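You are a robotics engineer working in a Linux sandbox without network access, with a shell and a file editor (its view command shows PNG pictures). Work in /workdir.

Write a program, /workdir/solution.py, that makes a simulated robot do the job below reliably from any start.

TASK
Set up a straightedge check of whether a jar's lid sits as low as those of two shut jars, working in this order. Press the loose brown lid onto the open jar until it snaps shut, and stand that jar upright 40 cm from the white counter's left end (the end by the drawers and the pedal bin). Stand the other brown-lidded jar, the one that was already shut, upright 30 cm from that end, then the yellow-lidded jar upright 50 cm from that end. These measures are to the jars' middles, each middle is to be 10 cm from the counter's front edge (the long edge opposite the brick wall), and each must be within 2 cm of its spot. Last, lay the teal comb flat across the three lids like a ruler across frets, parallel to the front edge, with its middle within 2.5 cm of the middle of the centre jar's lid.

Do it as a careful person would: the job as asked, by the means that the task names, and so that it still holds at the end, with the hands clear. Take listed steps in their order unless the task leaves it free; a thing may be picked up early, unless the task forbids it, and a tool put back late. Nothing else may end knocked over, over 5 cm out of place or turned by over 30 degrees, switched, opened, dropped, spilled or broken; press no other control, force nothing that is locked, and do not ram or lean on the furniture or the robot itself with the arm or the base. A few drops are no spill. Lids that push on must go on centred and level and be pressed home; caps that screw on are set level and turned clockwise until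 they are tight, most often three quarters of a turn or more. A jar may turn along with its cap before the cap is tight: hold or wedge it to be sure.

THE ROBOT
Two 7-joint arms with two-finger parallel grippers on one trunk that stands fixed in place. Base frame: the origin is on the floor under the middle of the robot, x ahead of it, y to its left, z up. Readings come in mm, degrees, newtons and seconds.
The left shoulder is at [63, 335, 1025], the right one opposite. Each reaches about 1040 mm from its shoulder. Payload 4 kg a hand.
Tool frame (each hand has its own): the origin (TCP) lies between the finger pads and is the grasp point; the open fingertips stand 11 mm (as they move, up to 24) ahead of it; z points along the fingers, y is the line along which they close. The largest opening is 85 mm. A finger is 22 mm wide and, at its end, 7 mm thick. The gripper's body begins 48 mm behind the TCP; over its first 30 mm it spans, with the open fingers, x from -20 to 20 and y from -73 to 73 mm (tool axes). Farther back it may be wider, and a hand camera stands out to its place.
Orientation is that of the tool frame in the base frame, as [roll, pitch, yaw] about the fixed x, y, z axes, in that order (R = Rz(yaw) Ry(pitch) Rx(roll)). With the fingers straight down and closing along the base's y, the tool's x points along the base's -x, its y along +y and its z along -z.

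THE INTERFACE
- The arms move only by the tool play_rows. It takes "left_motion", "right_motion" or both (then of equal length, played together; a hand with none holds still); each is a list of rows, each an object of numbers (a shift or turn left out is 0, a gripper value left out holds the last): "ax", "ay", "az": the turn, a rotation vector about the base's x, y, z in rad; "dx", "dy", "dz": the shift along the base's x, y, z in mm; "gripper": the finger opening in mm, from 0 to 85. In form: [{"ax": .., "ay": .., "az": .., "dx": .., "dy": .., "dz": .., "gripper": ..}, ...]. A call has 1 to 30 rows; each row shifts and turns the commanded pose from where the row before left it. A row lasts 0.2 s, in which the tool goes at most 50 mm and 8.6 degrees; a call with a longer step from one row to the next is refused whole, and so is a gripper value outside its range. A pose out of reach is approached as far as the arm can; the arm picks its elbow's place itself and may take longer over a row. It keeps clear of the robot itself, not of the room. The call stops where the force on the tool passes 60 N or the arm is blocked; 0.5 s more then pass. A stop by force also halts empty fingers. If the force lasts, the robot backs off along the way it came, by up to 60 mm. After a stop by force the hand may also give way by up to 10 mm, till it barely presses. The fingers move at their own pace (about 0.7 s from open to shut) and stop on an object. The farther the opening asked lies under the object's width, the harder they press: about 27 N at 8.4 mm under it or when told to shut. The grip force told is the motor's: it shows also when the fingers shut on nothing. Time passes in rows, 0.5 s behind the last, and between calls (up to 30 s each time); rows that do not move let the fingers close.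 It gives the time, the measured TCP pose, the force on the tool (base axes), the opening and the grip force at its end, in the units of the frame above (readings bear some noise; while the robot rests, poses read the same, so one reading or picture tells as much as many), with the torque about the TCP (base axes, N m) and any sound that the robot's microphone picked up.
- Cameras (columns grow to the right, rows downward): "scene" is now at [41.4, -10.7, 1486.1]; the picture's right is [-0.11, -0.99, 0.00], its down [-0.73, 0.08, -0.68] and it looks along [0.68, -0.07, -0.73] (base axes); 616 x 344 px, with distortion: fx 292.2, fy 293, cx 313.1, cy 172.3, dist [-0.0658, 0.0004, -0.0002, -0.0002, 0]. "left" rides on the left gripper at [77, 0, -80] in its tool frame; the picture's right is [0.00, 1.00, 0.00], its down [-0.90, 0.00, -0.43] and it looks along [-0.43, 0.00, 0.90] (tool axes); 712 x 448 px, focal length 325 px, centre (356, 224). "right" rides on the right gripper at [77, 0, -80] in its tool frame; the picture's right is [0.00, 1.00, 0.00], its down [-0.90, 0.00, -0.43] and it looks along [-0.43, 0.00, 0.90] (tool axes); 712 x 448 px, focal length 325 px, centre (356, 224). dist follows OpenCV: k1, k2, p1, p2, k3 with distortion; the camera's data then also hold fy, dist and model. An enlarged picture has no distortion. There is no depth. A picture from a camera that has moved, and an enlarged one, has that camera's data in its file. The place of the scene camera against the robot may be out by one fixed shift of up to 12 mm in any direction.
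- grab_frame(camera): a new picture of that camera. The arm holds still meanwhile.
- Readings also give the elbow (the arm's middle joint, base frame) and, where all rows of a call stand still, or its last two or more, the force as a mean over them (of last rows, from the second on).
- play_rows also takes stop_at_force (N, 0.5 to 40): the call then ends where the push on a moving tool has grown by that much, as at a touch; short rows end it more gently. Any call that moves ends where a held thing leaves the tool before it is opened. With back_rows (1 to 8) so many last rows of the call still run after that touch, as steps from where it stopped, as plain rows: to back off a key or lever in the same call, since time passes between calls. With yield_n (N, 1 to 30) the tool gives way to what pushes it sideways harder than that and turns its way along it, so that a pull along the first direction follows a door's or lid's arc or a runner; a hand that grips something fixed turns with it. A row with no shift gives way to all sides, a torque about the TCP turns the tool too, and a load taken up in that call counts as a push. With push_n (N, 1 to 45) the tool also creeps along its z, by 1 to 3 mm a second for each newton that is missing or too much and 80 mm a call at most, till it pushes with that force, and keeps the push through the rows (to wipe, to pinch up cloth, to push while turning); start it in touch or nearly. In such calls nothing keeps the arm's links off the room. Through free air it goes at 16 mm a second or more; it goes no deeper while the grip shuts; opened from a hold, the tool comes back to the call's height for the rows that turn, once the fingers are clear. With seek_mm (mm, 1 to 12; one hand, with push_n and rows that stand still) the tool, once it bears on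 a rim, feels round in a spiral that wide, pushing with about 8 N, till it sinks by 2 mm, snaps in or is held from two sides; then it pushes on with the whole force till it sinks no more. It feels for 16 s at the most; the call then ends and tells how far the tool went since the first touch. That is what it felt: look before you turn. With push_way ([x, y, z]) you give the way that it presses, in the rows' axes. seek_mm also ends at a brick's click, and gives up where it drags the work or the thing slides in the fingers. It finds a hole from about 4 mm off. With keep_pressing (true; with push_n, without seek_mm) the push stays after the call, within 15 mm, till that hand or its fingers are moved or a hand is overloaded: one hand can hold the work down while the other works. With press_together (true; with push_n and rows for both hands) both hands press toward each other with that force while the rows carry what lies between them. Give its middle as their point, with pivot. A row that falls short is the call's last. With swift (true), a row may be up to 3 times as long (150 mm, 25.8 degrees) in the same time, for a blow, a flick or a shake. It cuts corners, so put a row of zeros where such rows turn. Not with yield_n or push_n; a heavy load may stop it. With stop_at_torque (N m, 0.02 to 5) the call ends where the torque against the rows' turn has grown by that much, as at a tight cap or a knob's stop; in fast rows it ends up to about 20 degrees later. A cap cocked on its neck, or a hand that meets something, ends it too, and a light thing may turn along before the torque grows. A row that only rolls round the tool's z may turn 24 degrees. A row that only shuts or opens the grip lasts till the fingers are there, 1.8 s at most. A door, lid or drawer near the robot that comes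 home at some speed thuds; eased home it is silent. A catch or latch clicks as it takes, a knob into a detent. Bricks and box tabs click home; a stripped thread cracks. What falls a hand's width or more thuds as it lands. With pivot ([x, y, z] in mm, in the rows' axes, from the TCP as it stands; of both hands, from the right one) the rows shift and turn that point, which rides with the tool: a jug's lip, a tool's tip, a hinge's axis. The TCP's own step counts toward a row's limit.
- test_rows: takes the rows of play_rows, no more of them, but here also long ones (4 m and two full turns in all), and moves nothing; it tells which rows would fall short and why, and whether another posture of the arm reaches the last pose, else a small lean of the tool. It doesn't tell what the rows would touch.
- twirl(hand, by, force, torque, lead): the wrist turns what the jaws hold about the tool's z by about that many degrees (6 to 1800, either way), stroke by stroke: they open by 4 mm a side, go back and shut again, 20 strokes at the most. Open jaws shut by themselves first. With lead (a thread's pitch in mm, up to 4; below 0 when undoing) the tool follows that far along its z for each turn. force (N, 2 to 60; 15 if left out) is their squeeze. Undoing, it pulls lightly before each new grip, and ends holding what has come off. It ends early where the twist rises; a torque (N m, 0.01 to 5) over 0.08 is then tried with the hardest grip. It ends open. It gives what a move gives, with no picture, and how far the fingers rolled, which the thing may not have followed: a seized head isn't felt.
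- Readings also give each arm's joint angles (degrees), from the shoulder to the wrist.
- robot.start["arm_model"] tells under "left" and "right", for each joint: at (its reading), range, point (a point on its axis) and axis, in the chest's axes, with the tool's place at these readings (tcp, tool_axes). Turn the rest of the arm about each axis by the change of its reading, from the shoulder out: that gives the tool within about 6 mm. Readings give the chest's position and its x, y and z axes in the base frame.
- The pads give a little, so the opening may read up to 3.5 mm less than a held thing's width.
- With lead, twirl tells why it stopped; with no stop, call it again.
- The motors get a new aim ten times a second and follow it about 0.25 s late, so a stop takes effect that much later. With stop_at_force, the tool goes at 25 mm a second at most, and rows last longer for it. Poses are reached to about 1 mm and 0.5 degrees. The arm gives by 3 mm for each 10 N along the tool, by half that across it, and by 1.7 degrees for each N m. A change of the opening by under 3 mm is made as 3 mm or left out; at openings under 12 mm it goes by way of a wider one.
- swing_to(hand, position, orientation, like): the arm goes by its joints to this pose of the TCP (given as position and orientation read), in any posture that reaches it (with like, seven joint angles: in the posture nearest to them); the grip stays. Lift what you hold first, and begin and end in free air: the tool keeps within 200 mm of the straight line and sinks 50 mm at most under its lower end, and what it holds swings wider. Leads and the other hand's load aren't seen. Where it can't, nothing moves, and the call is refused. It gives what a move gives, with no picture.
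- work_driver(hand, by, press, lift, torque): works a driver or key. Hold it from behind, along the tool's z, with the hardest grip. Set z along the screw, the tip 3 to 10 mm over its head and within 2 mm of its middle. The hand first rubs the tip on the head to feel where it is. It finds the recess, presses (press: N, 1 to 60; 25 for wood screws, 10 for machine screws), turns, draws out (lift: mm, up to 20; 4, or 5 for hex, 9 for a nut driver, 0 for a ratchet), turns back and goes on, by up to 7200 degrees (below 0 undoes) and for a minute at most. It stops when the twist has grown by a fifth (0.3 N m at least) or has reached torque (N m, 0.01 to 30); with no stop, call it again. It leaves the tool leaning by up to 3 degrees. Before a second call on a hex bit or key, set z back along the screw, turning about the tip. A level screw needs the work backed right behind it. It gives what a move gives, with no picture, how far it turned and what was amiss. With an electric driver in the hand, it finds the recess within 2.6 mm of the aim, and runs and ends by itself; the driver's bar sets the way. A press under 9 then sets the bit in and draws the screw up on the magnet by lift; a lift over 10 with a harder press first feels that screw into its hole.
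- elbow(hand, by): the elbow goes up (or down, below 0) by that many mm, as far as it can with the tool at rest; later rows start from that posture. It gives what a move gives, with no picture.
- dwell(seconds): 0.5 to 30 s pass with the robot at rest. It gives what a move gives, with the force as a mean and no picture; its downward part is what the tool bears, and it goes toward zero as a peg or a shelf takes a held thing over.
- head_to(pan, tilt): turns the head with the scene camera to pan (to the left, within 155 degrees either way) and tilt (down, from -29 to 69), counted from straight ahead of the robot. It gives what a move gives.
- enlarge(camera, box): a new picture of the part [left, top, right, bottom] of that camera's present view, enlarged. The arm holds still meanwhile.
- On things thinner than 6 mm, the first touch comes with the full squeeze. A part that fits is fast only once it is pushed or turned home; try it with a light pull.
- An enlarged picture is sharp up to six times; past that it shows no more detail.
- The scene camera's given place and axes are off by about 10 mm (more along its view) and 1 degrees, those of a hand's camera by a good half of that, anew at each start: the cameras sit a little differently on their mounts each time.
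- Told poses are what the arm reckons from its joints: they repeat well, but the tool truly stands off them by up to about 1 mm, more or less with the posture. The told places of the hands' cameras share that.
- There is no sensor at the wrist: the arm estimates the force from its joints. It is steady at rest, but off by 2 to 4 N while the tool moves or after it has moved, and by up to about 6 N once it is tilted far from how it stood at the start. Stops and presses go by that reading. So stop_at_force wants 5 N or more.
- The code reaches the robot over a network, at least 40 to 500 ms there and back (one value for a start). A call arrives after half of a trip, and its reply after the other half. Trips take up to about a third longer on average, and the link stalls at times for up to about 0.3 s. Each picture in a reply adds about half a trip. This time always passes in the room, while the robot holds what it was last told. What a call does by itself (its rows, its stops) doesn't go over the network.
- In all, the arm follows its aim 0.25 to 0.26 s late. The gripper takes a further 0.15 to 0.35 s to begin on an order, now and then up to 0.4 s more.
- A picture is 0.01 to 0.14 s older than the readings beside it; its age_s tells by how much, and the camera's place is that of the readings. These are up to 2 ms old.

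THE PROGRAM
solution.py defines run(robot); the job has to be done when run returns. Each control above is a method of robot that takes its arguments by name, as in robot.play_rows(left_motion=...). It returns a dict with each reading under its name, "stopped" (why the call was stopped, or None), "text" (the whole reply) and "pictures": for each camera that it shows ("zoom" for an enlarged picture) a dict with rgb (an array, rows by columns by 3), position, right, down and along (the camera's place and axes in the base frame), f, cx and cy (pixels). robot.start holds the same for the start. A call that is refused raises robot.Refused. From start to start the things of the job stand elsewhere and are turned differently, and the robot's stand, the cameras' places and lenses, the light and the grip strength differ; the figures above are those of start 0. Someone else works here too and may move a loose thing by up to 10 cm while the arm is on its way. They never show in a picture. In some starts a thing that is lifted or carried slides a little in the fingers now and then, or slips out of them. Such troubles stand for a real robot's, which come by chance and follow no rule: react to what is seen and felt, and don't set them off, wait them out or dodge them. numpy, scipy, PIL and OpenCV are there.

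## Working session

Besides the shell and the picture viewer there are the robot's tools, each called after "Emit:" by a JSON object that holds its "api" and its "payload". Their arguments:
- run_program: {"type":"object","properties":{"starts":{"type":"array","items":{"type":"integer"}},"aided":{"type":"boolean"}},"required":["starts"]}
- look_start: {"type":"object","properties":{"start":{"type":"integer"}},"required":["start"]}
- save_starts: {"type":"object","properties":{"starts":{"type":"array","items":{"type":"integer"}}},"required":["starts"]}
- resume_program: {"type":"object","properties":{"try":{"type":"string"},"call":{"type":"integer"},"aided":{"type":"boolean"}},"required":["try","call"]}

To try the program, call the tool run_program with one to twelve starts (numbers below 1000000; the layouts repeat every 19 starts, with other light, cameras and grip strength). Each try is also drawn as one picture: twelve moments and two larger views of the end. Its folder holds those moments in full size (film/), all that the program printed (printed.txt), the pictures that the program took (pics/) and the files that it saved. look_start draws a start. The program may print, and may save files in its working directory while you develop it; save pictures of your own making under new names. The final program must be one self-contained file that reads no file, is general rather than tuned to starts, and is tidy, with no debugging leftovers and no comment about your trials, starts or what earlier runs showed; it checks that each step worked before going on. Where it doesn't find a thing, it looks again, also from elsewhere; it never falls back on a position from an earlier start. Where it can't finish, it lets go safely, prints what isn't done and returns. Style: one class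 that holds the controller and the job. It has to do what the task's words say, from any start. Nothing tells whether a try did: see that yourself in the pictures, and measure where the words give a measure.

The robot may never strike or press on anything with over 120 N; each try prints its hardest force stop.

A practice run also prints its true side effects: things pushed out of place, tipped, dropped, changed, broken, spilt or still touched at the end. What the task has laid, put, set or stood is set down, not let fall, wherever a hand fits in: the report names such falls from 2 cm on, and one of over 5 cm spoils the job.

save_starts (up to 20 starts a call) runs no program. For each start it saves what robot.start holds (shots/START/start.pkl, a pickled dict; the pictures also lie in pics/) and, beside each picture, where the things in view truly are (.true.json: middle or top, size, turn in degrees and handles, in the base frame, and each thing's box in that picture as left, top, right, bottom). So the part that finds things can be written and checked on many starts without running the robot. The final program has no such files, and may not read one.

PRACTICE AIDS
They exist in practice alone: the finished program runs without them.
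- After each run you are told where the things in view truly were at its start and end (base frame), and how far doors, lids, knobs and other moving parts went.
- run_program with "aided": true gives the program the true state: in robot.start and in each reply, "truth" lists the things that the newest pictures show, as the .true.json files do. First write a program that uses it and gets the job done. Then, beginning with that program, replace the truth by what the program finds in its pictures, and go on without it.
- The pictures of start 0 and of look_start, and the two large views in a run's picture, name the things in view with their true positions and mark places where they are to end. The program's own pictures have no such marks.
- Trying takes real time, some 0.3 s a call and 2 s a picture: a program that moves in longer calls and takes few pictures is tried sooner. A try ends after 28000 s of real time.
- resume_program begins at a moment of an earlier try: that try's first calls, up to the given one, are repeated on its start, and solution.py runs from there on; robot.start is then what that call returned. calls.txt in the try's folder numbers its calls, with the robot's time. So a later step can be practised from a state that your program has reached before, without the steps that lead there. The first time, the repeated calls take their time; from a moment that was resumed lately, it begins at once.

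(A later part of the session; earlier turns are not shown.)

```bash
cd /workdir; sed -n '421,$p' parts/c_job.py; cat parts/z_dev.py; cat tmp/sum.sh
```

```text
            raise RuntimeError("no hand can get at a thing that has to be moved")
        return hand, pose

    def free_place(self, name):
        """The nearest place for a thing's top that is clear of the other things and of the jars' spots."""
        thing = self.things[name]
        others = [t for other, t in self.things.items() if other != name]
        others += [SimpleNamespace(kind="open", top=self.spot(jar), normal=UP) for jar in SPOTS]

        def cost(place):
            outline = footprint(thing, place, self.yaw)
            gap = min(gap_to(other, outline).min() for other in others)
            return (apart(place, thing.top) + 20 * max(0, 48 - gap) + 20 * max(0, 18 - self.room_at(outline).min())
                    + 50 * max(0, 20 - self.edge_gap(outline).min()))

        place = min((self.on_counter(s, d) for s in range(80, 661, 15) for d in range(60, 271, 10)), key=cost)
        return place + THICKNESS.get(name, SHUT_HEIGHT) * UP

    def on_counter(self, from_end, from_front):
        return at_height(self.corner + from_end * way(self.yaw) + from_front * way(self.yaw + 90), self.counter)

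    def spot(self, name):
        return self.on_counter(*SPOTS[name]) + SHUT_HEIGHT * UP

    def edge_gap(self, points):
        """How far inside the front edge and the left end the points are."""
        return np.minimum((points - self.corner) @ way(self.yaw), (points - self.corner) @ way(self.yaw + 90))

    def room_at(self, points):
        """The distance from each point to the nearest clutter on the counter."""
        return map_coordinates(self.room, ((points - self.map[0, 0])[:, :2] / 4.0).T, order=1, mode="nearest")

    def mark_obstacle(self, pose, opening):
        for side in (-1, 1):
            self.clutter |= apart(self.map, pose[:3] + axes_of(pose) @ finger_points(opening, side)[1]) < 6
        self.room = 4.0 * distance_transform_edt(~self.clutter)

    # ------------------------------------------------------------ looking

    def survey(self):
        """Finds the counter's edges, calibrates both hand cameras and finds the things."""
        for self.hand in ("right", "left"):
            self.move(shifted(self.aim[self.hand], max(PARKED[self.hand][2] - self.aim[self.hand][2], 0) * UP))
            self.move(PARKED[self.hand], opening=WIDE_OPEN)
        for pan, tilt in ((0, 56), (-20, 50), (20, 62)):
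            self.robot.head_to(pan=pan, tilt=tilt)
            found = fit_corner(*counter_edges(self.picture("scene"), (550, 0), 520, self.counter),
                               np.arange(-90, 90, 0.5))
            if found:
                break
        else:
            raise RuntimeError("the counter's corner is not in view")
        self.corner, self.yaw = found
        views = self.calibrate("right", [(560, 150), (380, 150)]) + self.calibrate("left", [(330, 150), (170, 150)])
        self.measure_counter(views)
        self.identify(views)

    def calibrate(self, hand, stations):
        """Looks over the counter, then at one lid from several sides, to learn how the camera truly sits."""
        self.hand = hand
        overviews, views = [self.view_from_above(self.on_counter(*station)) for station in stations], []
        for _ in range(3):
            lids = [lid for view in overviews[-len(stations):] for lid in find_lids(
                view, *sight_area(view, self.counter), (self.counter + LID_HEIGHT, self.counter + SHUT_HEIGHT))]
            if lids:
                target = min((lid.top for lid in lids), key=lambda top: apart(top, SHOULDER[hand]))
                for turn, lean, aside in ((80, 0, 0), (25, 40, 60), (-25, 10, -60), (-80, 0, 0)):
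                    heading = bearing(hand, target) + turn
                    self.travel(self.viewing_pose(hand, target + aside * way(heading + 90), 170, heading, lean))
                    views.append(self.picture(hand))
                fit = fit_mount(overviews + views, self.counter)
                if fit:
                    self.mount[hand], self.counter = fit
                    for view in overviews:
                        remount(view, self.mount[hand])
                    return overviews
            overviews += [self.view_from_above(self.on_counter(s, 200)) for s in (200, 550)]
        raise RuntimeError(f"the {hand} camera shows no lid to be calibrated on")

    def measure_counter(self, views):
        for station in ((120, 120), (450, 120), None):
            edges = [counter_edges(view, *sight_area(view, self.counter), self.counter) for view in views]
            edges = [(points[keep], normals[keep]) for view, (points, normals) in zip(views, edges)
                     for keep in [np.sum((points - view.origin) * normals, axis=1) > -10]]
            found = fit_corner(*(np.vstack(column) for column in zip(*edges)),
                               self.yaw + np.arange(-5, 5, 0.25), self.corner)
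            if found:
                self.corner, self.yaw = found
                return
            if station:
                views.append(self.view_from_above(self.on_counter(*station)))
        raise RuntimeError("the counter's edges can't be made out")

    def identify(self, views):
        """Names the things: the newest good sighting of each counts."""
        more = [("left", 200, 150), ("right", 560, 150), ("left", 400, 220), ("right", 680, 200), ("left", 100, 250)]
        while True:
            for view in views:
                for found in sorted(self.all_sightings(view), key=lambda f: f.exact):
                    low = found.top[2] < self.counter + 30
                    name = {"open": "centre jar", "yellow": "yellow jar", "comb": "comb",
                            "brown": "lid" if low else "brown jar"}[found.kind]
                    known = self.things.get(name)
                    if known is None or (found.likeness > known.likeness if found.kind == "open" else found.exact):
                        self.things[name] = found
            if len(self.things) == 5:
                break
            if not more:
                missing = {"lid", "comb", *SPOTS} - set(self.things)
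                self.things = {}
                raise RuntimeError("not found: " + ", ".join(sorted(missing)))
            self.hand, *station = more.pop(0)
            views.append(self.view_from_above(self.on_counter(*station)))
        for view in views:
            self.map_clutter(view)

    def find(self, name):
        """Looks for a thing from above its last place, then from elsewhere. Gives the names of all that it saw."""
        last, kind = self.things[name].top, self.things[name].kind
        stations = (self.on_counter(s, d) for s, d in ((200, 150), (420, 180), (620, 160), (350, 330)))
        for number, place in enumerate([last, None, *stations]):
            if place is None:
                self.travel(PARKED[self.hand])
                hints = sorted(self.head_sightings(kind), key=lambda hint: apart(hint, last))
                known = [t.top for other, t in self.things.items() if other != name and t.kind == kind]
                place = next((hint for hint in hints if all(apart(hint, top) > 55 for top in known)),
                             last + 60 * way(self.yaw + 90))
            if number or apart(place, SHOULDER[self.hand]) > 800:
                self.hand = min(SHOULDER, key=lambda hand: apart(place, SHOULDER[hand]))
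            view = self.view_from_above(place, 270 if number == 0 else 320)
            seen = self.update(view)
            if name not in seen and apart(self.things[name].top, place) > 12 and self.things[name].top is not last:
                view = self.view_from_above(self.things[name].top, 270)
                seen = self.update(view)
            self.map_clutter(view)
            if name in seen:
                self.notice_loose_lid()
                return seen
        raise RuntimeError(f"the {name} is not to be found lying or standing the right way up")

    def notice_loose_lid(self):
        """If the centre jar's lid turns out to lie on the counter, the jar counts as open again."""
        if "lid" not in self.things and self.things["centre jar"].top[2] < self.counter + 25:
            self.things["lid"], self.snapped = self.things["centre jar"], False
            self.things["centre jar"] = SimpleNamespace(kind="open", top=self.open_place, normal=UP, yaw=0.0)
            self.find("centre jar")

    def resight(self, view, thing, leeway):
        """Whether a view shows a thing within so many mm of where it is thought to be; refines its place."""
        for found in self.sightings(view, thing.kind, thing.top, 60, thing.top[2]):
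            top = at_level(view, found.top, thing.top[2])
            off = abs((top - thing.top) @ way(found.yaw + 90)) if thing.kind == "comb" else apart(top, thing.top)
            if off < leeway or slant(thing.normal) > 6:
                if found.exact and slant(thing.normal) <= 6:
                    thing.top, thing.yaw = top, found.yaw
                return True
        return False

    def update(self, view):
        """Matches what a view shows to the known things. Gives the names of those whose place is now sure."""
        sightings, seen = self.all_sightings(view), set()
        for kind in ("comb", "open", "brown", "yellow"):
            found = sorted((f for f in sightings if f.kind == kind), key=lambda f: not f.exact)[:3]
            names = [name for name, thing in self.things.items() if thing.kind == kind]

            def place(sighting, name):
                return sighting.top if sighting.exact else at_level(view, sighting.top, self.things[name].top[2])

            def cost(sighting, name):
                return np.sqrt(np.linalg.norm(place(sighting, name) - self.things[name].top) if name else 500)

            best = min(permutations(names + [None] * len(found), len(found)),
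                       key=lambda order: sum(map(cost, found, order)))
            for sighting, name in zip(found, best):
                if name is None:
                    continue
                thing, top = self.things[name], place(sighting, name)
                if sighting.exact:
                    thing.top, thing.normal, thing.yaw = top, sighting.normal, sighting.yaw
                elif apart(top, thing.top) > (30 if kind == "comb" else 10):
                    thing.top = top
                if sighting.exact or name in SPOTS and self.under_comb(thing):
                    seen.add(name)
        return seen

    def all_sightings(self, view):
        """Everything of the job that a hand camera's view shows on the counter."""
        area, top = sight_area(view, self.counter), self.counter + SHUT_HEIGHT
        lids = find_lids(view, *area, (self.counter + LID_HEIGHT, self.counter + 32, top))
        for lid, z in product(lids, (self.counter + LID_HEIGHT, top)):
            if abs(lid.top[2] - z) < 2 + 3e-5 * np.sum((lid.top - view.origin) ** 2) and slant(lid.normal) < 3.5:
                lid.top, lid.normal = at_level(view, lid.top, z), UP
        found = lids + find_comb(view, *area, (self.counter + COMB_HEIGHT, top + COMB_HEIGHT))
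        jar = self.things.get("centre jar")
        if jar is None or jar.kind == "open" and all(apart(lid.top, jar.top) > 45 for lid in lids):
            found += self.sightings(view, "open", *area)[:1]
        return [f for f in found if self.edge_gap(f.top) > 0 and f.top[2] > self.counter - 15]

    def sightings(self, view, kind, middle, half, height=None):
        """The things of one kind that a view shows on the counter round a point, at about this height."""
        if kind == "comb":
            found = find_comb(view, middle, 2 * half, [height])
        elif kind == "open":
            jar = self.things.get("centre jar")
            found = [f for f in find_open_jar(view, middle, half, self.counter)
                     if jar is None or apart(f.top, jar.top) < 130 or f.likeness > 0.6]
        else:
            found = [lid for lid in find_lids(view, middle, half, [height]) if lid.kind == kind]
        return [f for f in found if self.edge_gap(f.top) > 0]

    def head_sightings(self, kind):
        """Rough places of things of one kind, from the head camera."""
        z = self.counter + {"comb": COMB_HEIGHT, "open": RIM_HEIGHT}.get(kind, 30)
        view = self.picture("scene")
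        return [at_level(view, found.top, z) for found in self.sightings(view, kind, self.on_counter(380, 150), 350, z)]

    def map_clutter(self, view):
        """Notes where the counter is not bare, leaving out the things of the job."""
        grid = self.map + (self.counter + 3) * UP
        smooth = np.log(cv2.GaussianBlur(view.light, (0, 0), 1.0))
        rough = np.hypot(*np.gradient(smooth)) > 0.03
        shown = (sample(view, view.seen, grid) > 0.99) & (apart(grid, view.origin) < view.origin[2] - self.counter)
        for thing in self.things.values():
            for z in np.linspace(self.counter, thing.top[2], 4):
                shown &= gap_to(thing, at_level(view, grid, z) - 30 * UP) > 16
        bare = sample(view, cv2.blur((view.plain & ~rough).astype(np.float32), (5, 5)), grid) > 0.6
        self.clutter[shown] = ~bare[shown]
        self.clutter &= self.edge_gap(grid) > 12
        self.room = 4.0 * distance_transform_edt(~self.clutter)

    def viewing_pose(self, hand, target, distance, heading, lean):
        """A pose that has the camera facing a point, or as near to that as the arm reaches."""
        pose = np.array([0, 0, 0, heading, lean, 0.0])
        axes = axes_of(pose)
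        pose[:3] = target - axes @ (CAMERA_PLACE + distance * CAMERA_WAY)
        return self.within_reach(hand, at_height(pose, max(pose[2], self.safe_height())))

    @staticmethod
    def within_reach(hand, pose):
        inward = unit((SHOULDER[hand] - pose[:3]) * [1, 1, 0])
        for shift in sorted(range(-150, 400, 10), key=abs):
            if stretch(hand, shifted(pose, shift * inward)) <= ARM_SPAN - 15:
                return shifted(pose, shift * inward)
        raise RuntimeError("a place to look from is out of reach")

    def view_from_above(self, point, height=310):
        target = at_height(point, self.counter)
        self.travel(self.viewing_pose(self.hand, target, height, bearing(self.hand, target), 22), opening=WIDE_OPEN)
        return self.picture(self.hand)

    def picture(self, camera):
        view = make_view(self.robot.grab_frame(camera=camera)["pictures"][camera])
        if camera in SHOULDER:
            remount(view, self.mount[camera])
            pose, fingers = self.measured(camera), np.zeros(view.seen.shape, np.uint8)
            for side in (-1, 1):
                points = pose[:3] + finger_points(self.reading[camera + "_grip_width"], side) @ axes_of(pose).T
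                cv2.fillConvexPoly(fingers, cv2.convexHull(project(view, points).astype(np.int32)), 1)
            margin = 9 if self.mount[camera].any() else 45
            view.seen &= cv2.dilate(fingers, np.ones((margin, margin))) == 0
        return view

    # ------------------------------------------------------------ moving

    def measured(self, hand, near_heading=None):
        axes = Rotation.from_euler("xyz", self.reading[hand + "_orientation"], degrees=True).as_matrix()
        return pose_of(self.reading[hand + "_position"], axes,
                       self.aim[hand][3] if near_heading is None else near_heading)

    def play(self, rows, **options):
        self.reading = self.robot.play_rows(**{self.hand + "_motion": rows}, **options)
        self.snapped |= "snap" in self.reading.get("heard", "")
        if self.holding():
            self.follow_hand()
        return self.reading["stopped"]

    def move(self, pose, speed=220, opening=None, guard=None):
        """Moves the working hand straight to a pose at so many mm a second. Gives why it stopped short, or None."""
        start, pose = self.aim[self.hand], np.array(pose, float)
        turn = np.abs(pose[3:] - start[3:]).sum()
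        count = int(max(1, np.ceil(np.linalg.norm(pose[:3] - start[:3]) / (0.2 * speed)), np.ceil(turn / 8)))
        poses, rows = np.linspace(start, pose, count + 1), []
        for before, after in zip(poses, poses[1:]):
            rotation = Rotation.from_matrix(axes_of(after) @ axes_of(before).T).as_rotvec()
            rows.append(dict(zip(("dx", "dy", "dz", "ax", "ay", "az"), map(float, [*(after - before)[:3], *rotation]))))
        if opening is not None:
            rows[0]["gripper"] = float(opening)
        was_holding = self.holding()
        for first in range(0, count, 30):
            stop = self.play(rows[first:first + 30], **({"stop_at_force": guard} if guard else {}))
            self.aim[self.hand] = poses[min(first + 30, count)]
            if stop:
                reached = poses[np.argmin(np.linalg.norm(poses[:, :3] - self.measured(self.hand)[:3], axis=1))]
                now = self.measured(self.hand, reached[3])
                self.aim[self.hand] = now if turn > 1 else np.r_[now[:3], pose[3:]]
                if was_holding and not self.holding():
                    self.follow_hand()
                return stop
        return None

    def rise(self):
        pose = self.aim[self.hand]
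        if pose[2] < self.safe_height() - 1:
            self.move(at_height(pose, self.safe_height()), speed=120)

    def travel(self, pose, opening=None):
        """Takes the working hand to a pose over the things, with the other hand out of the way."""
        working = self.hand
        for self.hand in SHOULDER:
            if self.hand != working and apart(self.aim[self.hand], PARKED[self.hand]) > 20:
                self.rise()
                self.move(PARKED[self.hand])
        self.hand = working
        self.rise()
        self.move(pose, opening=opening)

    def withdraw(self):
        """Sets down whatever is held and takes the hands clear."""
        self.release()
        self.travel(PARKED[self.hand])


def run(robot):
    StraightedgeCheck(robot).run()


# ---- development only: log beliefs against the truth
import pickle, traceback
class Dev(StraightedgeCheck):
    def __init__(s, robot):
        super().__init__(robot); s.truth=None; s.saved=[]
    def tru(s, thing):
        T=s.truth or []
        nm={'open':'body butter jar','comb':'comb'}.get(thing.kind,'lid')
        T=[t for t in T if t['name']==nm]
        if not T: return ''
        t=min(T,key=lambda t:apart(t['centre'],thing.top))
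        e=thing.top-np.r_[t['centre'][:2],t['foot_top_z'][1]]
        return 'err(%.1f %.1f %.1f'%tuple(e)+(' yaw %.1f'%wrap(thing.yaw-t['yaw'],180) if nm=='comb' else '')+(' truetilt %s'%t['tilt'] if t['tilt'] else '')+')'
    def desc(s,n,t): return f"{n} {np.round(t.top,1)} sl {slant(t.normal):.1f} {s.tru(t)}"
    def play(s, rows, **o):
        r=super().play(rows,**o); h=s.hand; l=s.reading
        print(f"   t={l['t']} {h[0]} {np.round(s.measured(h),1).tolist()} Fz={l[h+'_ft_force'][2]} w={l[h+'_grip_width']} g={l[h+'_grasp_force']} {o or ''} {(r or '')[:90]} {l.get('heard','')}", [x for x in l['text'].split('\n') if 'short' in x and not r] or '')
        return r
    def picture(s, camera):
        grab=s.robot.grab_frame; got={}
        class P:
            def __getattr__(_,k): return getattr(real,k)
            def grab_frame(_,**k):
                r=grab(**k); got.update(r); return r
        real=s.robot; s.robot=P()
        try: v=super().picture(camera)
        finally: s.robot=real
        s.truth=got.get('truth')
        s.saved.append(dict(camera=camera,pic=got['pictures'][camera],truth=s.truth,mount=s.mount.get(camera),reading={k:v for k,v in s.reading.items() if k not in('pictures','truth')},held=s.held and s.held.kind,who=[f.name for f in traceback.extract_stack()[-4:-1]]))
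        print('   PIC',len(s.saved)-1,camera,s.saved[-1]['who'])
        return v
    def update(s,view):
        r=super().update(view); print('  seen:',' | '.join(n[:6]+' '+(s.tru(s.things[n]) or str(np.round(s.things[n].top))) for n in r)); return r
    def resight(s,view,thing,leeway):
        r=super().resight(view,thing,leeway); print('  resight',r,s.desc('',thing)); return r
    def check_held(s):
        b=s.held.top.copy() if s.held is not None else 0
        r=super().check_held()
        print('  held:', s.desc('',s.held)+f' change {np.round(s.held.top-b,1)}' if r is not None else 'LOST'); return r
    def calibrate(s,hand,st):
        r=super().calibrate(hand,st); m=s.mount[hand]; print('MOUNT',hand,np.round(m[:3],1),np.round(np.degrees(m[3:]),2),'counter %.1f'%s.counter); return r
    def survey(s):
        super().survey()
        T=[t for t in s.robot.start.get('truth',[]) if t['name'].startswith('counter')]
        print('CORNER',np.round(s.corner[:2],1),'%.2f'%s.yaw, 'err %s'%np.round((s.corner-(np.array(T[0]['top'])-410*way(-45)-130*way(45)))[:2],1) if T else '')
        for n,t in s.things.items(): print('THING',s.desc(n,t))
    def plan(s,name,goal):
        p=super().plan(name,goal); print('  plan',name,p and (p.hand,p.lean,round(p.pick[3]),round(p.heading),p.along,np.round(p.route).tolist())); return p
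    def sight_jar(s,plan):
        r=super().sight_jar(plan); print('  jar',r,s.desc('',s.things['centre jar'])); return r
    def run(s):
        try: super().run()
        except Exception: traceback.print_exc(); print(traceback.format_exc())
        pickle.dump(dict(saved=s.saved,clutter=s.clutter,counter=s.counter,corner=s.corner,yaw=s.yaw,mount=s.mount),open('log.pkl','wb'))
        print(' '*3000)
def run(robot):
    Dev(robot).run()
#!/bin/bash
# compact summary of runs
for d in "$@"; do echo "== $d"; grep -E "^(MOUNT|CORNER|[A-Z][a-z]+ |Done|Stopped|Traceback|  plan|  jar|  held: LOST|  resight False|HOOK)" $d/printed.txt | sed -E 's/, \[\[.*//' | cut -c1-110 | tr '\n' ';' | sed 's/  */ /g'; echo; done
```

```bash
cd /workdir; cat parts/x_seek.py; ls runs/010_start5; tail -n 60 runs/010_start5/printed.txt | cut -c1-200 | grep -v '^\s*$'
```

```text
class Exp(Dev):
    def next_step(s):
        lid, jar = s.things["lid"], s.things["centre jar"]
        plan = s.take("lid", at_height(jar.top, s.counter + SHUT_HEIGHT))
        h=s.hand
        for k,(r,a) in enumerate([(0,0)]+[(r,a+d) for r,d in ((1.2,0),(2,30),(3,0)) for a in range(0,360,60)]):
            if k==0 or went:
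                if not s.sight_jar(plan): print('EXP no jar'); break
                seat = at_height(jar.top, s.counter + SHUT_HEIGHT)
                s.move(s.placing_pose(seat + (LID_HEIGHT + 8) * UP, plan.heading), speed=100); s.check_held()
                nom = s.placing_pose(seat, plan.heading)
            pose=shifted(nom,r*way(a))
            s.move(shifted(pose, 14 * UP), speed=30)
            s.move(shifted(pose, 9 * UP), speed=10)
            m0=s.measured(h)
            pose = shifted(pose, (pose - m0)[:3] * [0.7, 0.7, 0])
            F0,T0=np.array(s.reading[h+'_ft_force']),np.array(s.reading[h+'_ft_torque'])
            s.move(shifted(pose, 3 * UP), speed=8); s.move(shifted(pose, 2.5 * UP), speed=8)
            m=s.measured(h); F,T=np.array(s.reading[h+'_ft_force'])-F0,np.array(s.reading[h+'_ft_torque'])-T0
            went=m[2]-nom[2]<4.2
            cp=np.array([-T[1],T[0]])/max(F[2],1)*1000
            print('EXP %.1f@%d hover %s at %s F %s cp %s dir %.0f %s'%(r,a,np.round((m0-nom)[:2]-r*way(a)[:2],1),np.round((m-nom)[:3],1),np.round(F,1),np.round(cp),np.degrees(np.arctan2(-cp[1],-cp[0]))%360,'IN' if went else ''))
            if s.snapped: break
        s.lay_lid_back(plan)
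        return False
def run(robot):
    Exp(robot).run()
calls.txt
film
film.png
log.pkl
pics
printed.txt
solution.py
   t=234.4 r [324.4, 85.4, 977.2, 90.2, 0.1, -0.2] Fz=-1.7 w=71.9 g=33.4    
   t=235.8 r [323.9, 25.4, 977.3, 90.2, 0.2, -0.2] Fz=-2.6 w=71.9 g=34.2    
   PIC 43 right ['sight_jar', 'check_held', 'check_held']
  held:  [325.5  24.5 969.4] sl 0.1 err(1.5 -1.5 -1.6) change [0. 0. 0.]
  jar True  [325.7  86.4 948.8] sl 0.0 err(0.7 0.4 -0.2)
   t=238.3 r [323.4, 87.4, 976.6, 90.3, 0.0, -0.2] Fz=-2.0 w=71.9 g=33.8    
   PIC 44 right ['next_step', 'check_held', 'check_held']
  held:  [324.7  87.  968.9] sl 0.1 err(0.7 0.0 -2.1) change [-0.3  0.5  0.1]
   t=239.8 r [325.7, 85.4, 972.9, 90.2, 0.1, -0.2] Fz=-0.4 w=71.9 g=34.1    
   t=241.2 r [325.9, 86.0, 968.5, 90.2, 0.1, -0.2] Fz=1.1 w=71.9 g=34.2    
   t=242.9 r [325.9, 86.2, 965.0, 90.2, 0.4, -0.1] Fz=6.5 w=71.9 g=33.1    
   t=243.9 r [325.9, 86.2, 965.0, 90.2, 0.3, -0.1] Fz=6.6 w=71.9 g=34.0    
EXP 2.0@330 hover [-0.3  0.2] at [ 1.5 -0.6  4.5] F [-0.4  0.2  5.5] cp [-2. 25.] dir 274 
   t=245.1 r [326.7, 86.9, 973.1, 90.2, -0.0, -0.2] Fz=-1.5 w=71.9 g=34.1    
   t=246.6 r [327.1, 86.7, 967.7, 90.2, 0.1, -0.2] Fz=-0.5 w=71.9 g=34.1    
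   t=248.2 r [326.9, 87.1, 965.0, 90.3, 0.2, -0.1] Fz=4.9 w=71.9 g=33.8    
   t=249.2 r [327.0, 87.2, 965.0, 90.3, 0.2, -0.1] Fz=5.1 w=71.9 g=34.0    
EXP 3.0@0 hover [-0.3 -0.1] at [2.6 0.4 4.5] F [-0.2 -2.6  5.6] cp [-30.  34.] dir 312 
   t=250.4 r [324.6, 89.6, 973.3, 90.3, 0.1, -0.2] Fz=-2.0 w=71.9 g=34.1    
   t=251.8 r [325.0, 89.8, 967.3, 90.2, -0.0, -0.2] Fz=0.0 w=71.9 g=33.7    
   t=253.4 r [325.7, 89.7, 964.9, 90.2, 0.1, -0.2] Fz=5.1 w=71.9 g=33.5    
   t=254.4 r [325.7, 89.7, 964.9, 90.2, 0.1, -0.2] Fz=4.8 w=71.9 g=34.1    
EXP 3.0@60 hover [-0.9  0.4] at [1.3 2.9 4.4] F [-0.5  0.9  4.8] cp [-23. -23.] dir 45 
   t=255.9 r [322.0, 88.9, 973.1, 90.3, 0.1, -0.2] Fz=-2.6 w=71.9 g=33.6    
   t=257.3 r [322.5, 89.4, 967.8, 90.2, 0.1, -0.2] Fz=-0.3 w=71.9 g=33.8    
   t=258.9 r [322.6, 89.7, 964.8, 90.2, 0.1, -0.4] Fz=5.5 w=71.9 g=33.8    
   t=259.9 r [322.6, 89.8, 964.8, 90.2, 0.1, -0.4] Fz=5.3 w=71.9 g=34.2    
EXP 3.0@120 hover [-0.4  0. ] at [-1.8  3.   4.3] F [-1.1 -1.6  5.6] cp [ 18. -16.] dir 138 
   t=261.1 r [321.0, 86.6, 972.5, 90.2, -0.0, -0.2] Fz=-1.2 w=71.9 g=34.1    
   t=262.5 r [321.1, 87.1, 968.0, 90.2, 0.1, -0.2] Fz=-0.7 w=71.9 g=33.8    
   t=264.1 r [321.0, 86.4, 965.0, 90.2, 0.3, -0.5] Fz=4.7 w=71.9 g=33.8    
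   t=265.2 r [321.0, 86.5, 964.9, 90.2, 0.3, -0.5] Fz=6.7 w=71.9 g=33.2    
EXP 3.0@180 hover [-0.3  0.3] at [-3.4 -0.3  4.4] F [-1.2 -1.3  7.4] cp [36. 14.] dir 200 
   t=266.4 r [322.5, 83.3, 972.7, 90.2, 0.1, -0.2] Fz=-3.0 w=71.9 g=34.4    
   t=267.8 r [322.4, 83.7, 967.4, 90.2, 0.1, -0.2] Fz=-1.7 w=71.9 g=33.8    
   t=269.4 r [322.6, 84.2, 964.8, 90.3, 0.3, -0.4] Fz=3.4 w=71.9 g=33.5    
   t=270.4 r [322.6, 84.3, 964.7, 90.2, 0.4, -0.4] Fz=5.0 w=71.9 g=33.9    
EXP 3.0@240 hover [-0.5 -0.5] at [-1.8 -2.5  4.2] F [-1.  -2.1  6.7] cp [13. 21.] dir 237 IN
   t=271.4 r [322.7, 84.1, 974.4, 90.2, -0.0, -0.2] Fz=-3.4 w=71.9 g=33.3    
   t=272.9 r [323.5, 24.8, 976.6, 90.2, 0.2, -0.2] Fz=0.3 w=71.9 g=33.9    
   PIC 45 right ['sight_jar', 'check_held', 'check_held']
  held:  [324.8  24.4 968.8] sl 0.1 err(0.8 -0.6 -1.2) change [0. 0. 0.]
  jar True  [325.9  86.2 948.8] sl 0.0 err(0.9 0.2 -0.2)
   t=275.4 r [324.6, 86.7, 976.0, 90.2, -0.0, -0.2] Fz=-0.4 w=71.9 g=33.7    
   PIC 46 right ['next_step', 'check_held', 'check_held']
  held:  [325.5  86.3 968.2] sl 0.1 err(1.5 -0.7 -1.8) change [-0.4 -0.  -0. ]
   t=276.9 r [326.3, 83.7, 972.8, 90.2, -0.0, -0.2] Fz=-0.7 w=71.9 g=34.3    
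   t=278.3 r [326.4, 84.0, 967.9, 90.2, 0.1, -0.2] Fz=0.1 w=71.9 g=33.8    
   t=279.9 r [326.3, 84.1, 964.9, 90.3, 0.3, -0.1] Fz=6.2 w=71.9 g=33.7    
   t=280.9 r [326.3, 84.2, 964.9, 90.3, 0.4, -0.1] Fz=8.0 w=71.9 g=33.9    
EXP 3.0@300 hover [-0.1 -0. ] at [ 1.3 -2.4  4.4] F [-1.3 -2.5  7.9] cp [-1. 19.] dir 274 
   t=282.0 r [325.8, 83.7, 979.0, 90.2, -0.0, -0.2] Fz=-0.1 w=71.9 g=34.0    
   t=283.8 r [331.3, 192.4, 980.6, 90.3, -0.1, -0.2] Fz=-3.2 w=71.9 g=33.9    
   t=287.6 r [331.5, 192.3, 951.3, 90.2, -0.0, -0.2] Fz=0.1 w=71.9 g=33.4 {'stop_at_force': 6}   
   t=290.4 r [331.6, 192.6, 915.9, 90.2, 0.1, -0.2] Fz=2.1 w=71.9 g=34.0 {'stop_at_force': 6} stopped in row 10 (right hand): the force on the tool changed by as much as was asked; the  
   t=291.9 r [331.5, 192.7, 915.9, 90.2, 0.1, -0.2] Fz=1.7 w=84.7 g=0.0    
Done: the lid is shut, the three jars stand in their row and the comb lies across them.
   t=293.5 r [331.5, 191.9, 1005.1, 90.3, 0.1, -0.2] Fz=-1.6 w=84.7 g=0.1    
   t=298.3 r [281.2, -460.1, 1150.1, 20.3, 0.2, -0.2] Fz=-1.5 w=84.7 g=0.0    
```

View /workdir/runs/010_start5/film.png

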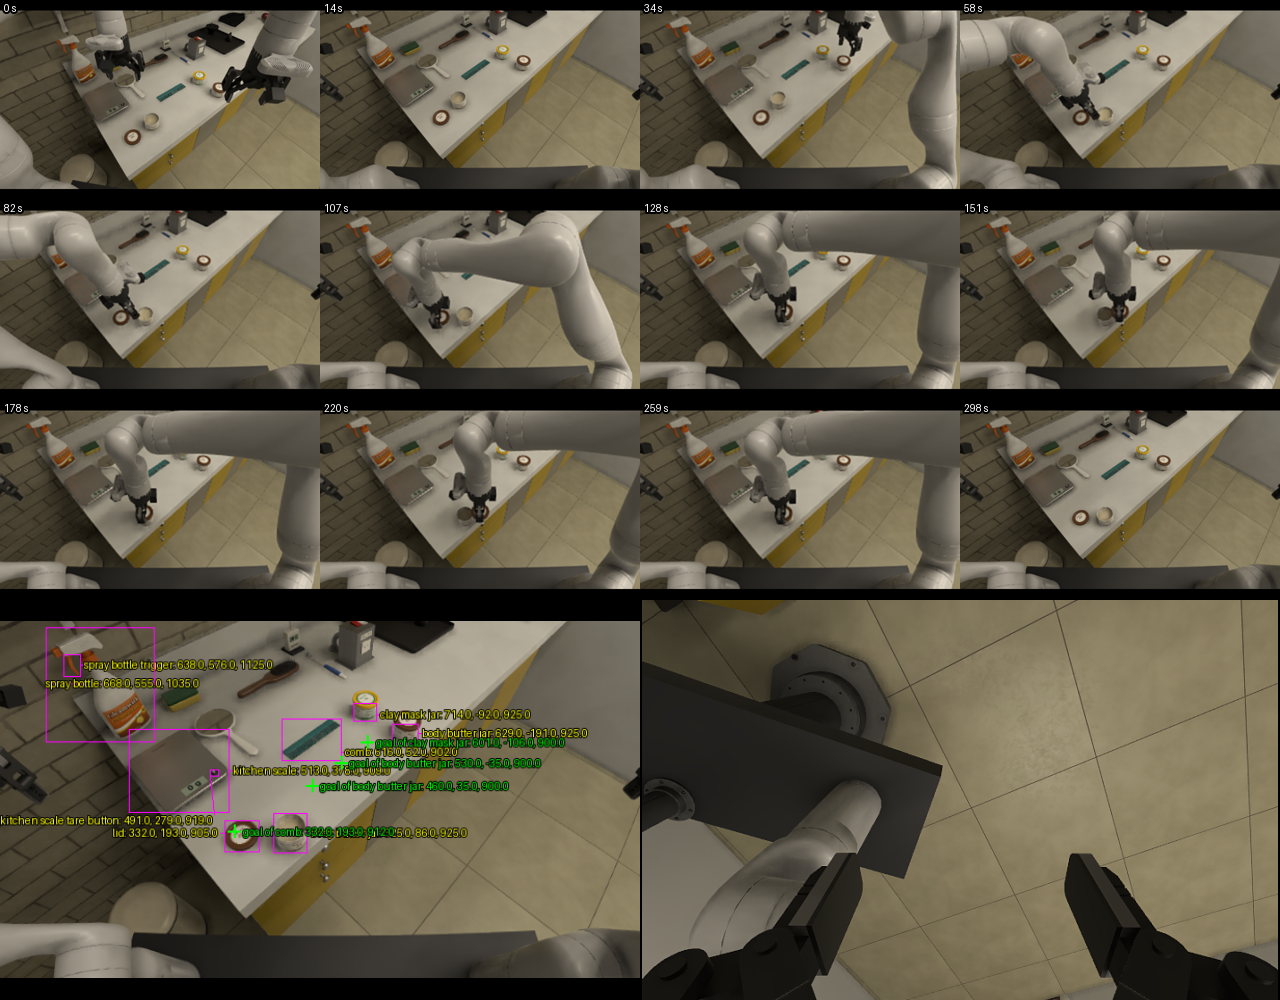

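```bash
cd /workdir; grep -n -E "THING|jar |EXP|plan" runs/010_start5/printed.txt | cut -c1-150 | head -24; awk '/plan lid/{f=1} f{print; n++} n>45{exit}' runs/010_start5/printed.txt | cut -c1-150
```

```text
46:THING yellow jar [714.2 -92.  952.8] sl 0.0 err(0.2 -0.0 -0.2)
47:THING brown jar [ 628.8 -190.5  952.8] sl 0.0 err(-0.2 0.5 -0.2)
48:THING comb [616.2  51.8 903.8] sl 0.0 err(0.2 -0.2 -0.2 yaw -0.2)
49:THING lid [332.8 191.7 909.3] sl 0.0 err(0.8 0.7 0.3)
50:THING centre jar [403.5 121.3 948.8] sl 0.0 err(78.5 35.3 -0.2)
51:  plan lid ('right', 0, 90, 90, 0, [[333.0, 192.0, 975.0], [404.0, 121.0, 975.0]])
73:  jar True  [326.2  86.8 948.8] sl 0.0 err(1.2 0.8 -0.2)
81:EXP 0.0@0 hover [-0.4 -0.3] at [-0.   0.6  3.9] F [-0.2  0.3  4.5] cp [ 22. -42.] dir 118 IN
86:  jar True  [326.2  86.9 948.8] sl 0.0 err(1.2 0.9 -0.2)
94:EXP 1.2@0 hover [-0.6  0.1] at [1.1 0.9 4.1] F [-0.1 -1.   3.7] cp [-62.  -5.] dir 5 IN
99:  jar True  [326.5  86.9 948.8] sl 0.0 err(1.5 0.9 -0.2)
107:EXP 1.2@60 hover [-0.2  0.5] at [0.5 1.4 3.8] F [ 1.  -0.7  5.1] cp [-59. -12.] dir 11 IN
112:  jar True  [326.3  86.9 948.8] sl 0.0 err(1.3 0.9 -0.2)
120:EXP 1.2@120 hover [-0.6  0.5] at [-0.3  1.6  4.2] F [-1.  -1.1  4.1] cp [-29.  10.] dir 342 IN
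125:  jar True  [326.2  86.8 948.8] sl 0.0 err(1.2 0.8 -0.2)
133:EXP 1.2@180 hover [-0.6  0.2] at [-1.5  0.8  4. ] F [-0.8 -2.   4.7] cp [17. 28.] dir 238 IN
138:  jar True  [326.1  86.9 948.8] sl 0.0 err(1.1 0.9 -0.2)
146:EXP 1.2@240 hover [-0.7  1.1] at [-1.2 -0.7  4.1] F [0.1 0.6 2.2] cp [ -5. -50.] dir 85 IN
151:  jar True  [326.1  86.7 948.8] sl 0.0 err(1.1 0.7 -0.2)
159:EXP 1.2@300 hover [-0.9  0.5] at [ 0.9 -0.3  4. ] F [ 0.4 -2.2  5.3] cp [-36.  51.] dir 305 IN
164:  jar True  [326.1  86.6 948.8] sl 0.0 err(1.1 0.6 -0.2)
172:EXP 2.0@30 hover [-0.1  0.4] at [1.6 1.8 4.3] F [-0.4 -2.2  5.8] cp [-29.  33.] dir 312 
177:EXP 2.0@90 hover [-0.6  0.3] at [-0.4  2.6  4.1] F [-0.4 -1.   5.4] cp [-15. -22.] dir 56 IN
182:  jar True  [326.   86.5 948.8] sl 0.0 err(1.0 0.5 -0.2)
  plan lid ('right', 0, 90, 90, 0, [[333.0, 192.0, 975.0], [404.0, 121.0, 975.0]])
   t=95.0 l [279.2, 459.8, 1150.3, -19.6, 0.2, -0.1] Fz=-0.5 w=85.3 g=0.1    
   t=99.8 r [334.9, 190.2, 1004.3, 90.2, 0.1, -0.2] Fz=-0.3 w=85.3 g=0.1    
   PIC 19 right ['run', 'next_step', 'take']
  seen: lid err(1.4 0.6 0.3)
   t=102.3 r [334.8, 191.1, 1003.0, 90.2, 0.1, -0.2] Fz=-0.2 w=85.3 g=0.0    
   t=107.5 r [334.6, 190.9, 910.7, 90.3, -0.0, -0.1] Fz=0.3 w=85.3 g=0.2 {'stop_at_force': 6} stopped in row 20 (right hand): the force on the tool ch
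   t=108.5 r [334.2, 190.9, 916.3, 90.2, 0.1, -0.2] Fz=-2.5 w=85.3 g=0.1    
   PIC 20 right ['next_step', 'take', 'lower_around']
  resight True  [333.4 191.9 909.3] sl 0.0 err(1.4 0.9 0.3)
   t=110.5 r [334.2, 190.7, 915.9, 90.2, 0.1, -0.2] Fz=-2.0 w=71.9 g=33.3    
   t=111.7 r [334.4, 191.1, 933.9, 90.2, 0.1, -0.2] Fz=0.0 w=71.9 g=33.7    
   PIC 21 right ['take', 'check_held', 'check_held']
  held:  [336.1 190.8 925.7] sl 0.0 err(1.1 -0.2 -1.3) change [ 1.6 -1.5 -1.5]
   t=113.6 r [334.9, 190.7, 978.6, 90.3, 0.1, -0.2] Fz=-1.1 w=71.9 g=33.8    
   t=115.8 r [402.0, 58.9, 977.9, 90.2, 0.1, -0.1] Fz=-1.4 w=71.9 g=33.2    
   PIC 22 right ['sight_jar', 'check_held', 'check_held']
  held:  [403.2  59.1 970.5] sl 0.1 err(1.2 0.1 -1.5) change [-0.5  0.5  0.7]
   t=117.6 r [402.0, 59.3, 978.0, 90.2, 0.1, -0.2] Fz=-1.5 w=71.9 g=33.5    
   t=119.2 r [325.4, 23.8, 977.8, 90.3, 0.2, -0.3] Fz=0.6 w=71.9 g=34.1    
   PIC 23 right ['sight_jar', 'check_held', 'check_held']
  held:  [326.6  24.  970.4] sl 0.1 err(0.6 0.0 -0.6) change [0. 0. 0.]
  jar True  [326.2  86.8 948.8] sl 0.0 err(1.2 0.8 -0.2)
   t=121.7 r [324.4, 86.8, 976.9, 90.3, 0.0, -0.2] Fz=-0.8 w=71.9 g=33.8    
   PIC 24 right ['next_step', 'check_held', 'check_held']
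  held:  [325.7  86.1 968.7] sl 0.1 err(0.7 0.1 -1.3) change [ 0.1 -0.9 -0.8]
   t=123.2 r [324.5, 87.3, 974.9, 90.3, 0.1, -0.2] Fz=0.0 w=71.9 g=34.2    
   t=124.6 r [324.5, 87.2, 969.1, 90.2, -0.0, -0.2] Fz=-0.3 w=71.9 g=33.6    
   t=126.2 r [324.9, 88.1, 964.9, 90.2, -0.0, -0.2] Fz=2.7 w=71.9 g=33.7    
   t=127.2 r [324.9, 88.1, 964.9, 90.2, -0.0, -0.2] Fz=4.2 w=71.9 g=33.9    
EXP 0.0@0 hover [-0.4 -0.3] at [-0.   0.6  3.9] F [-0.2  0.3  4.5] cp [ 22. -42.] dir 118 IN
   t=128.2 r [324.7, 87.4, 976.3, 90.2, -0.0, -0.2] Fz=-1.9 w=71.9 g=33.6    
   t=129.7 r [324.9, 25.7, 978.3, 90.3, 0.2, -0.2] Fz=0.4 w=71.9 g=33.6    
   PIC 25 right ['sight_jar', 'check_held', 'check_held']
  held:  [326.   25.5 970. ] sl 0.1 err(1.0 -0.5 -2.0) change [-0.2  0.5 -0. ]
  jar True  [326.2  86.9 948.8] sl 0.0 err(1.2 0.9 -0.2)
   t=132.2 r [324.5, 87.5, 977.8, 90.3, 0.0, -0.2] Fz=-0.4 w=71.9 g=33.5    
   PIC 26 right ['next_step', 'check_held', 'check_held']
  held:  [325.8  86.7 969.8] sl 0.1 err(0.8 -0.3 -2.2) change [ 0.3 -0.6  0.3]
   t=133.7 r [325.7, 87.7, 973.9, 90.2, -0.0, -0.2] Fz=0.1 w=71.9 g=34.0    
   t=135.2 r [325.5, 87.8, 969.7, 90.2, 0.1, -0.2] Fz=-0.7 w=71.9 g=34.6    
   t=136.9 r [325.9, 88.5, 964.8, 90.2, -0.0, -0.1] Fz=3.0 w=71.9 g=33.8    
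   t=137.9 r [326.0, 88.6, 964.8, 90.2, -0.0, -0.1] Fz=3.0 w=71.9 g=34.0    
EXP 1.2@0 hover [-0.6  0.1] at [1.1 0.9 4.1] F [-0.1 -1.   3.7] cp [-62.  -5.] dir 5 IN
   t=138.9 r [326.2, 88.1, 976.3, 90.2, 0.1, -0.2] Fz=-1.8 w=71.9 g=33.9    
   t=140.4 r [324.3, 26.1, 978.3, 90.2, 0.2, -0.2] Fz=-1.3 w=71.9 g=34.0    
```

```bash
cd /workdir; python3 - <<'E'
import pickle,numpy as np
L=pickle.load(open('runs/010_start5/log.pkl','rb'))
for i,s in enumerate(L['saved'][:20]):
    r=s['reading']
    print(i,s['camera'],r['t'],np.round(r['left_position']),np.round(r['right_position']),[ (t['name'][:4],t['centre'][:2]) for t in s['truth'] if t['name'] in('body butter jar',)])
E
sed -n 1,45p runs/010_start5/printed.txt | cut -c1-130 | grep -v PIC
```

```text
0 scene 12.2 [ 279.  460. 1149.] [ 279. -461. 1150.] [('body', [403.0, 120.0]), ('body', [629.0, -191.0])]
1 right 17.5 [ 279.  459. 1149.] [ 654. -138. 1106.] [('body', [403.0, 120.0]), ('body', [629.0, -191.0])]
2 right 19.6 [ 279.  460. 1148.] [ 528.  -17. 1105.] [('body', [403.0, 120.0]), ('body', [629.0, -191.0])]
3 right 23.6 [ 279.  460. 1149.] [ 634. -197. 1018.] [('body', [403.0, 120.0]), ('body', [629.0, -191.0])]
4 right 27.4 [ 279.  460. 1148.] [ 557. -178. 1003.] [('body', [403.0, 120.0]), ('body', [629.0, -191.0])]
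5 right 30.8 [ 279.  460. 1149.] [ 606. -249. 1016.] [('body', [403.0, 120.0]), ('body', [629.0, -191.0])]
6 right 33.9 [ 279.  460. 1149.] [ 633. -190. 1017.] [('body', [403.0, 120.0]), ('body', [629.0, -191.0])]
7 left 43.1 [ 492.   45. 1104.] [ 282. -460. 1148.] [('body', [403.0, 120.0]), ('body', [629.0, -191.0])]
8 left 45.9 [ 378.  155. 1104.] [ 282. -460. 1148.] [('body', [403.0, 120.0]), ('body', [629.0, -191.0])]
9 left 51.0 [ 405.  147. 1004.] [ 282. -460. 1148.] [('body', [325.0, 86.0]), ('body', [629.0, -191.0])]
10 left 54.7 [ 404.  210. 1004.] [ 282. -460. 1148.] [('body', [325.0, 86.0]), ('body', [629.0, -191.0])]
11 left 58.2 [ 319.  135. 1004.] [ 282. -460. 1148.] [('body', [325.0, 86.0]), ('body', [629.0, -191.0])]
12 left 61.3 [ 410.  156. 1003.] [ 282. -460. 1148.] [('body', [325.0, 86.0]), ('body', [629.0, -191.0])]
13 left 66.5 [ 432.  166. 1105.] [ 282. -460. 1148.] [('body', [325.0, 86.0]), ('body', [629.0, -191.0])]
14 left 69.6 [ 658.  -60. 1104.] [ 282. -460. 1148.] [('body', [325.0, 86.0]), ('body', [629.0, -191.0])]
15 left 74.3 [ 407.  148. 1004.] [ 282. -460. 1148.] [('body', [325.0, 86.0]), ('body', [629.0, -191.0])]
16 left 78.2 [ 405.  210. 1004.] [ 282. -460. 1148.] [('body', [325.0, 86.0]), ('body', [629.0, -191.0])]
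17 left 81.6 [ 320.  136. 1004.] [ 282. -460. 1148.] [('body', [325.0, 86.0]), ('body', [629.0, -191.0])]
18 left 84.8 [ 412.  157. 1003.] [ 282. -460. 1148.] [('body', [325.0, 86.0]), ('body', [629.0, -191.0])]
19 right 99.8 [ 279.  460. 1150.] [ 335.  190. 1004.] [('body', [325.0, 86.0]), ('body', [629.0, -191.0])]
   t=1.4 r [337.9, -164.8, 1179.5, 180.0, -0.0, 0.0] Fz=0.1 w=85.3 g=0.1    
   t=6.2 r [279.3, -461.4, 1149.5, 19.8, 0.2, 0.2] Fz=1.3 w=85.3 g=0.0    
   t=7.2 l [413.5, 199.4, 1161.7, -180.0, 0.1, 0.0] Fz=-0.3 w=85.3 g=0.0    
   t=12.2 l [278.9, 459.7, 1148.7, -20.0, 0.3, -0.1] Fz=-0.5 w=85.3 g=0.1    
   t=17.5 r [653.6, -137.9, 1105.7, 18.5, 21.8, -0.1] Fz=0.0 w=85.3 g=0.0    
   t=19.6 r [527.9, -17.0, 1105.0, 34.4, 22.3, -0.3] Fz=0.4 w=85.3 g=0.0    
   t=23.6 r [634.4, -197.4, 1018.5, 94.2, 0.4, 0.1] Fz=-0.2 w=85.3 g=0.1    
   t=27.4 r [556.7, -177.9, 1003.4, 39.0, 39.9, -0.1] Fz=0.1 w=85.3 g=0.1    
   t=30.8 r [605.6, -248.9, 1016.2, -10.7, 10.0, -0.2] Fz=-0.9 w=85.3 g=0.1    
   t=33.9 r [632.6, -189.8, 1017.4, -65.8, -0.1, 0.0] Fz=-1.0 w=85.3 g=0.1    
MOUNT right [-0.1  1.2 -4. ] [-0.19 -0.47  0.02] counter 898.9
   t=39.3 r [282.1, -459.7, 1148.1, 20.2, -0.0, 0.2] Fz=-1.3 w=85.3 g=0.1    
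   t=43.1 l [491.7, 44.9, 1103.5, -33.9, 22.2, 0.0] Fz=-0.3 w=85.3 g=0.1    
   t=45.9 l [378.1, 155.2, 1104.0, -29.9, 22.2, -0.1] Fz=2.5 w=85.3 g=0.0    
   t=51.0 l [405.4, 147.0, 1003.7, 52.2, 0.2, 0.1] Fz=-0.1 w=85.3 g=0.0    
   t=54.7 l [403.6, 209.8, 1003.7, -2.9, 40.2, 0.3] Fz=1.4 w=85.3 g=0.2    
   t=58.2 l [318.9, 134.7, 1004.3, -52.7, 10.3, 0.0] Fz=1.1 w=85.3 g=0.1    
   t=61.3 l [410.1, 155.9, 1003.2, -107.8, 0.2, -0.2] Fz=0.6 w=85.3 g=0.0    
   t=66.5 l [432.2, 166.0, 1105.3, -24.2, 22.4, -0.1] Fz=0.4 w=85.3 g=0.1    
   t=69.6 l [657.5, -60.5, 1104.4, -33.2, 22.2, 0.0] Fz=1.3 w=85.3 g=0.1    
   t=74.3 l [407.0, 148.0, 1003.8, 52.5, 0.2, 0.1] Fz=0.9 w=85.3 g=0.1    
   t=78.2 l [404.6, 210.3, 1003.7, -2.4, 40.2, 0.0] Fz=2.0 w=85.3 g=0.0    
   t=81.6 l [320.5, 135.8, 1004.1, -52.6, 10.0, 0.0] Fz=0.1 w=85.3 g=0.0    
   t=84.8 l [411.6, 157.2, 1003.4, -107.7, -0.0, -0.2] Fz=-1.0 w=85.3 g=0.1    
MOUNT left [1.4 3.8 2.9] [-0.27 -0.09 -0.1 ] counter 899.8
CORNER [175.9 175. ] -44.90 err [-1.3 -2. ]
```

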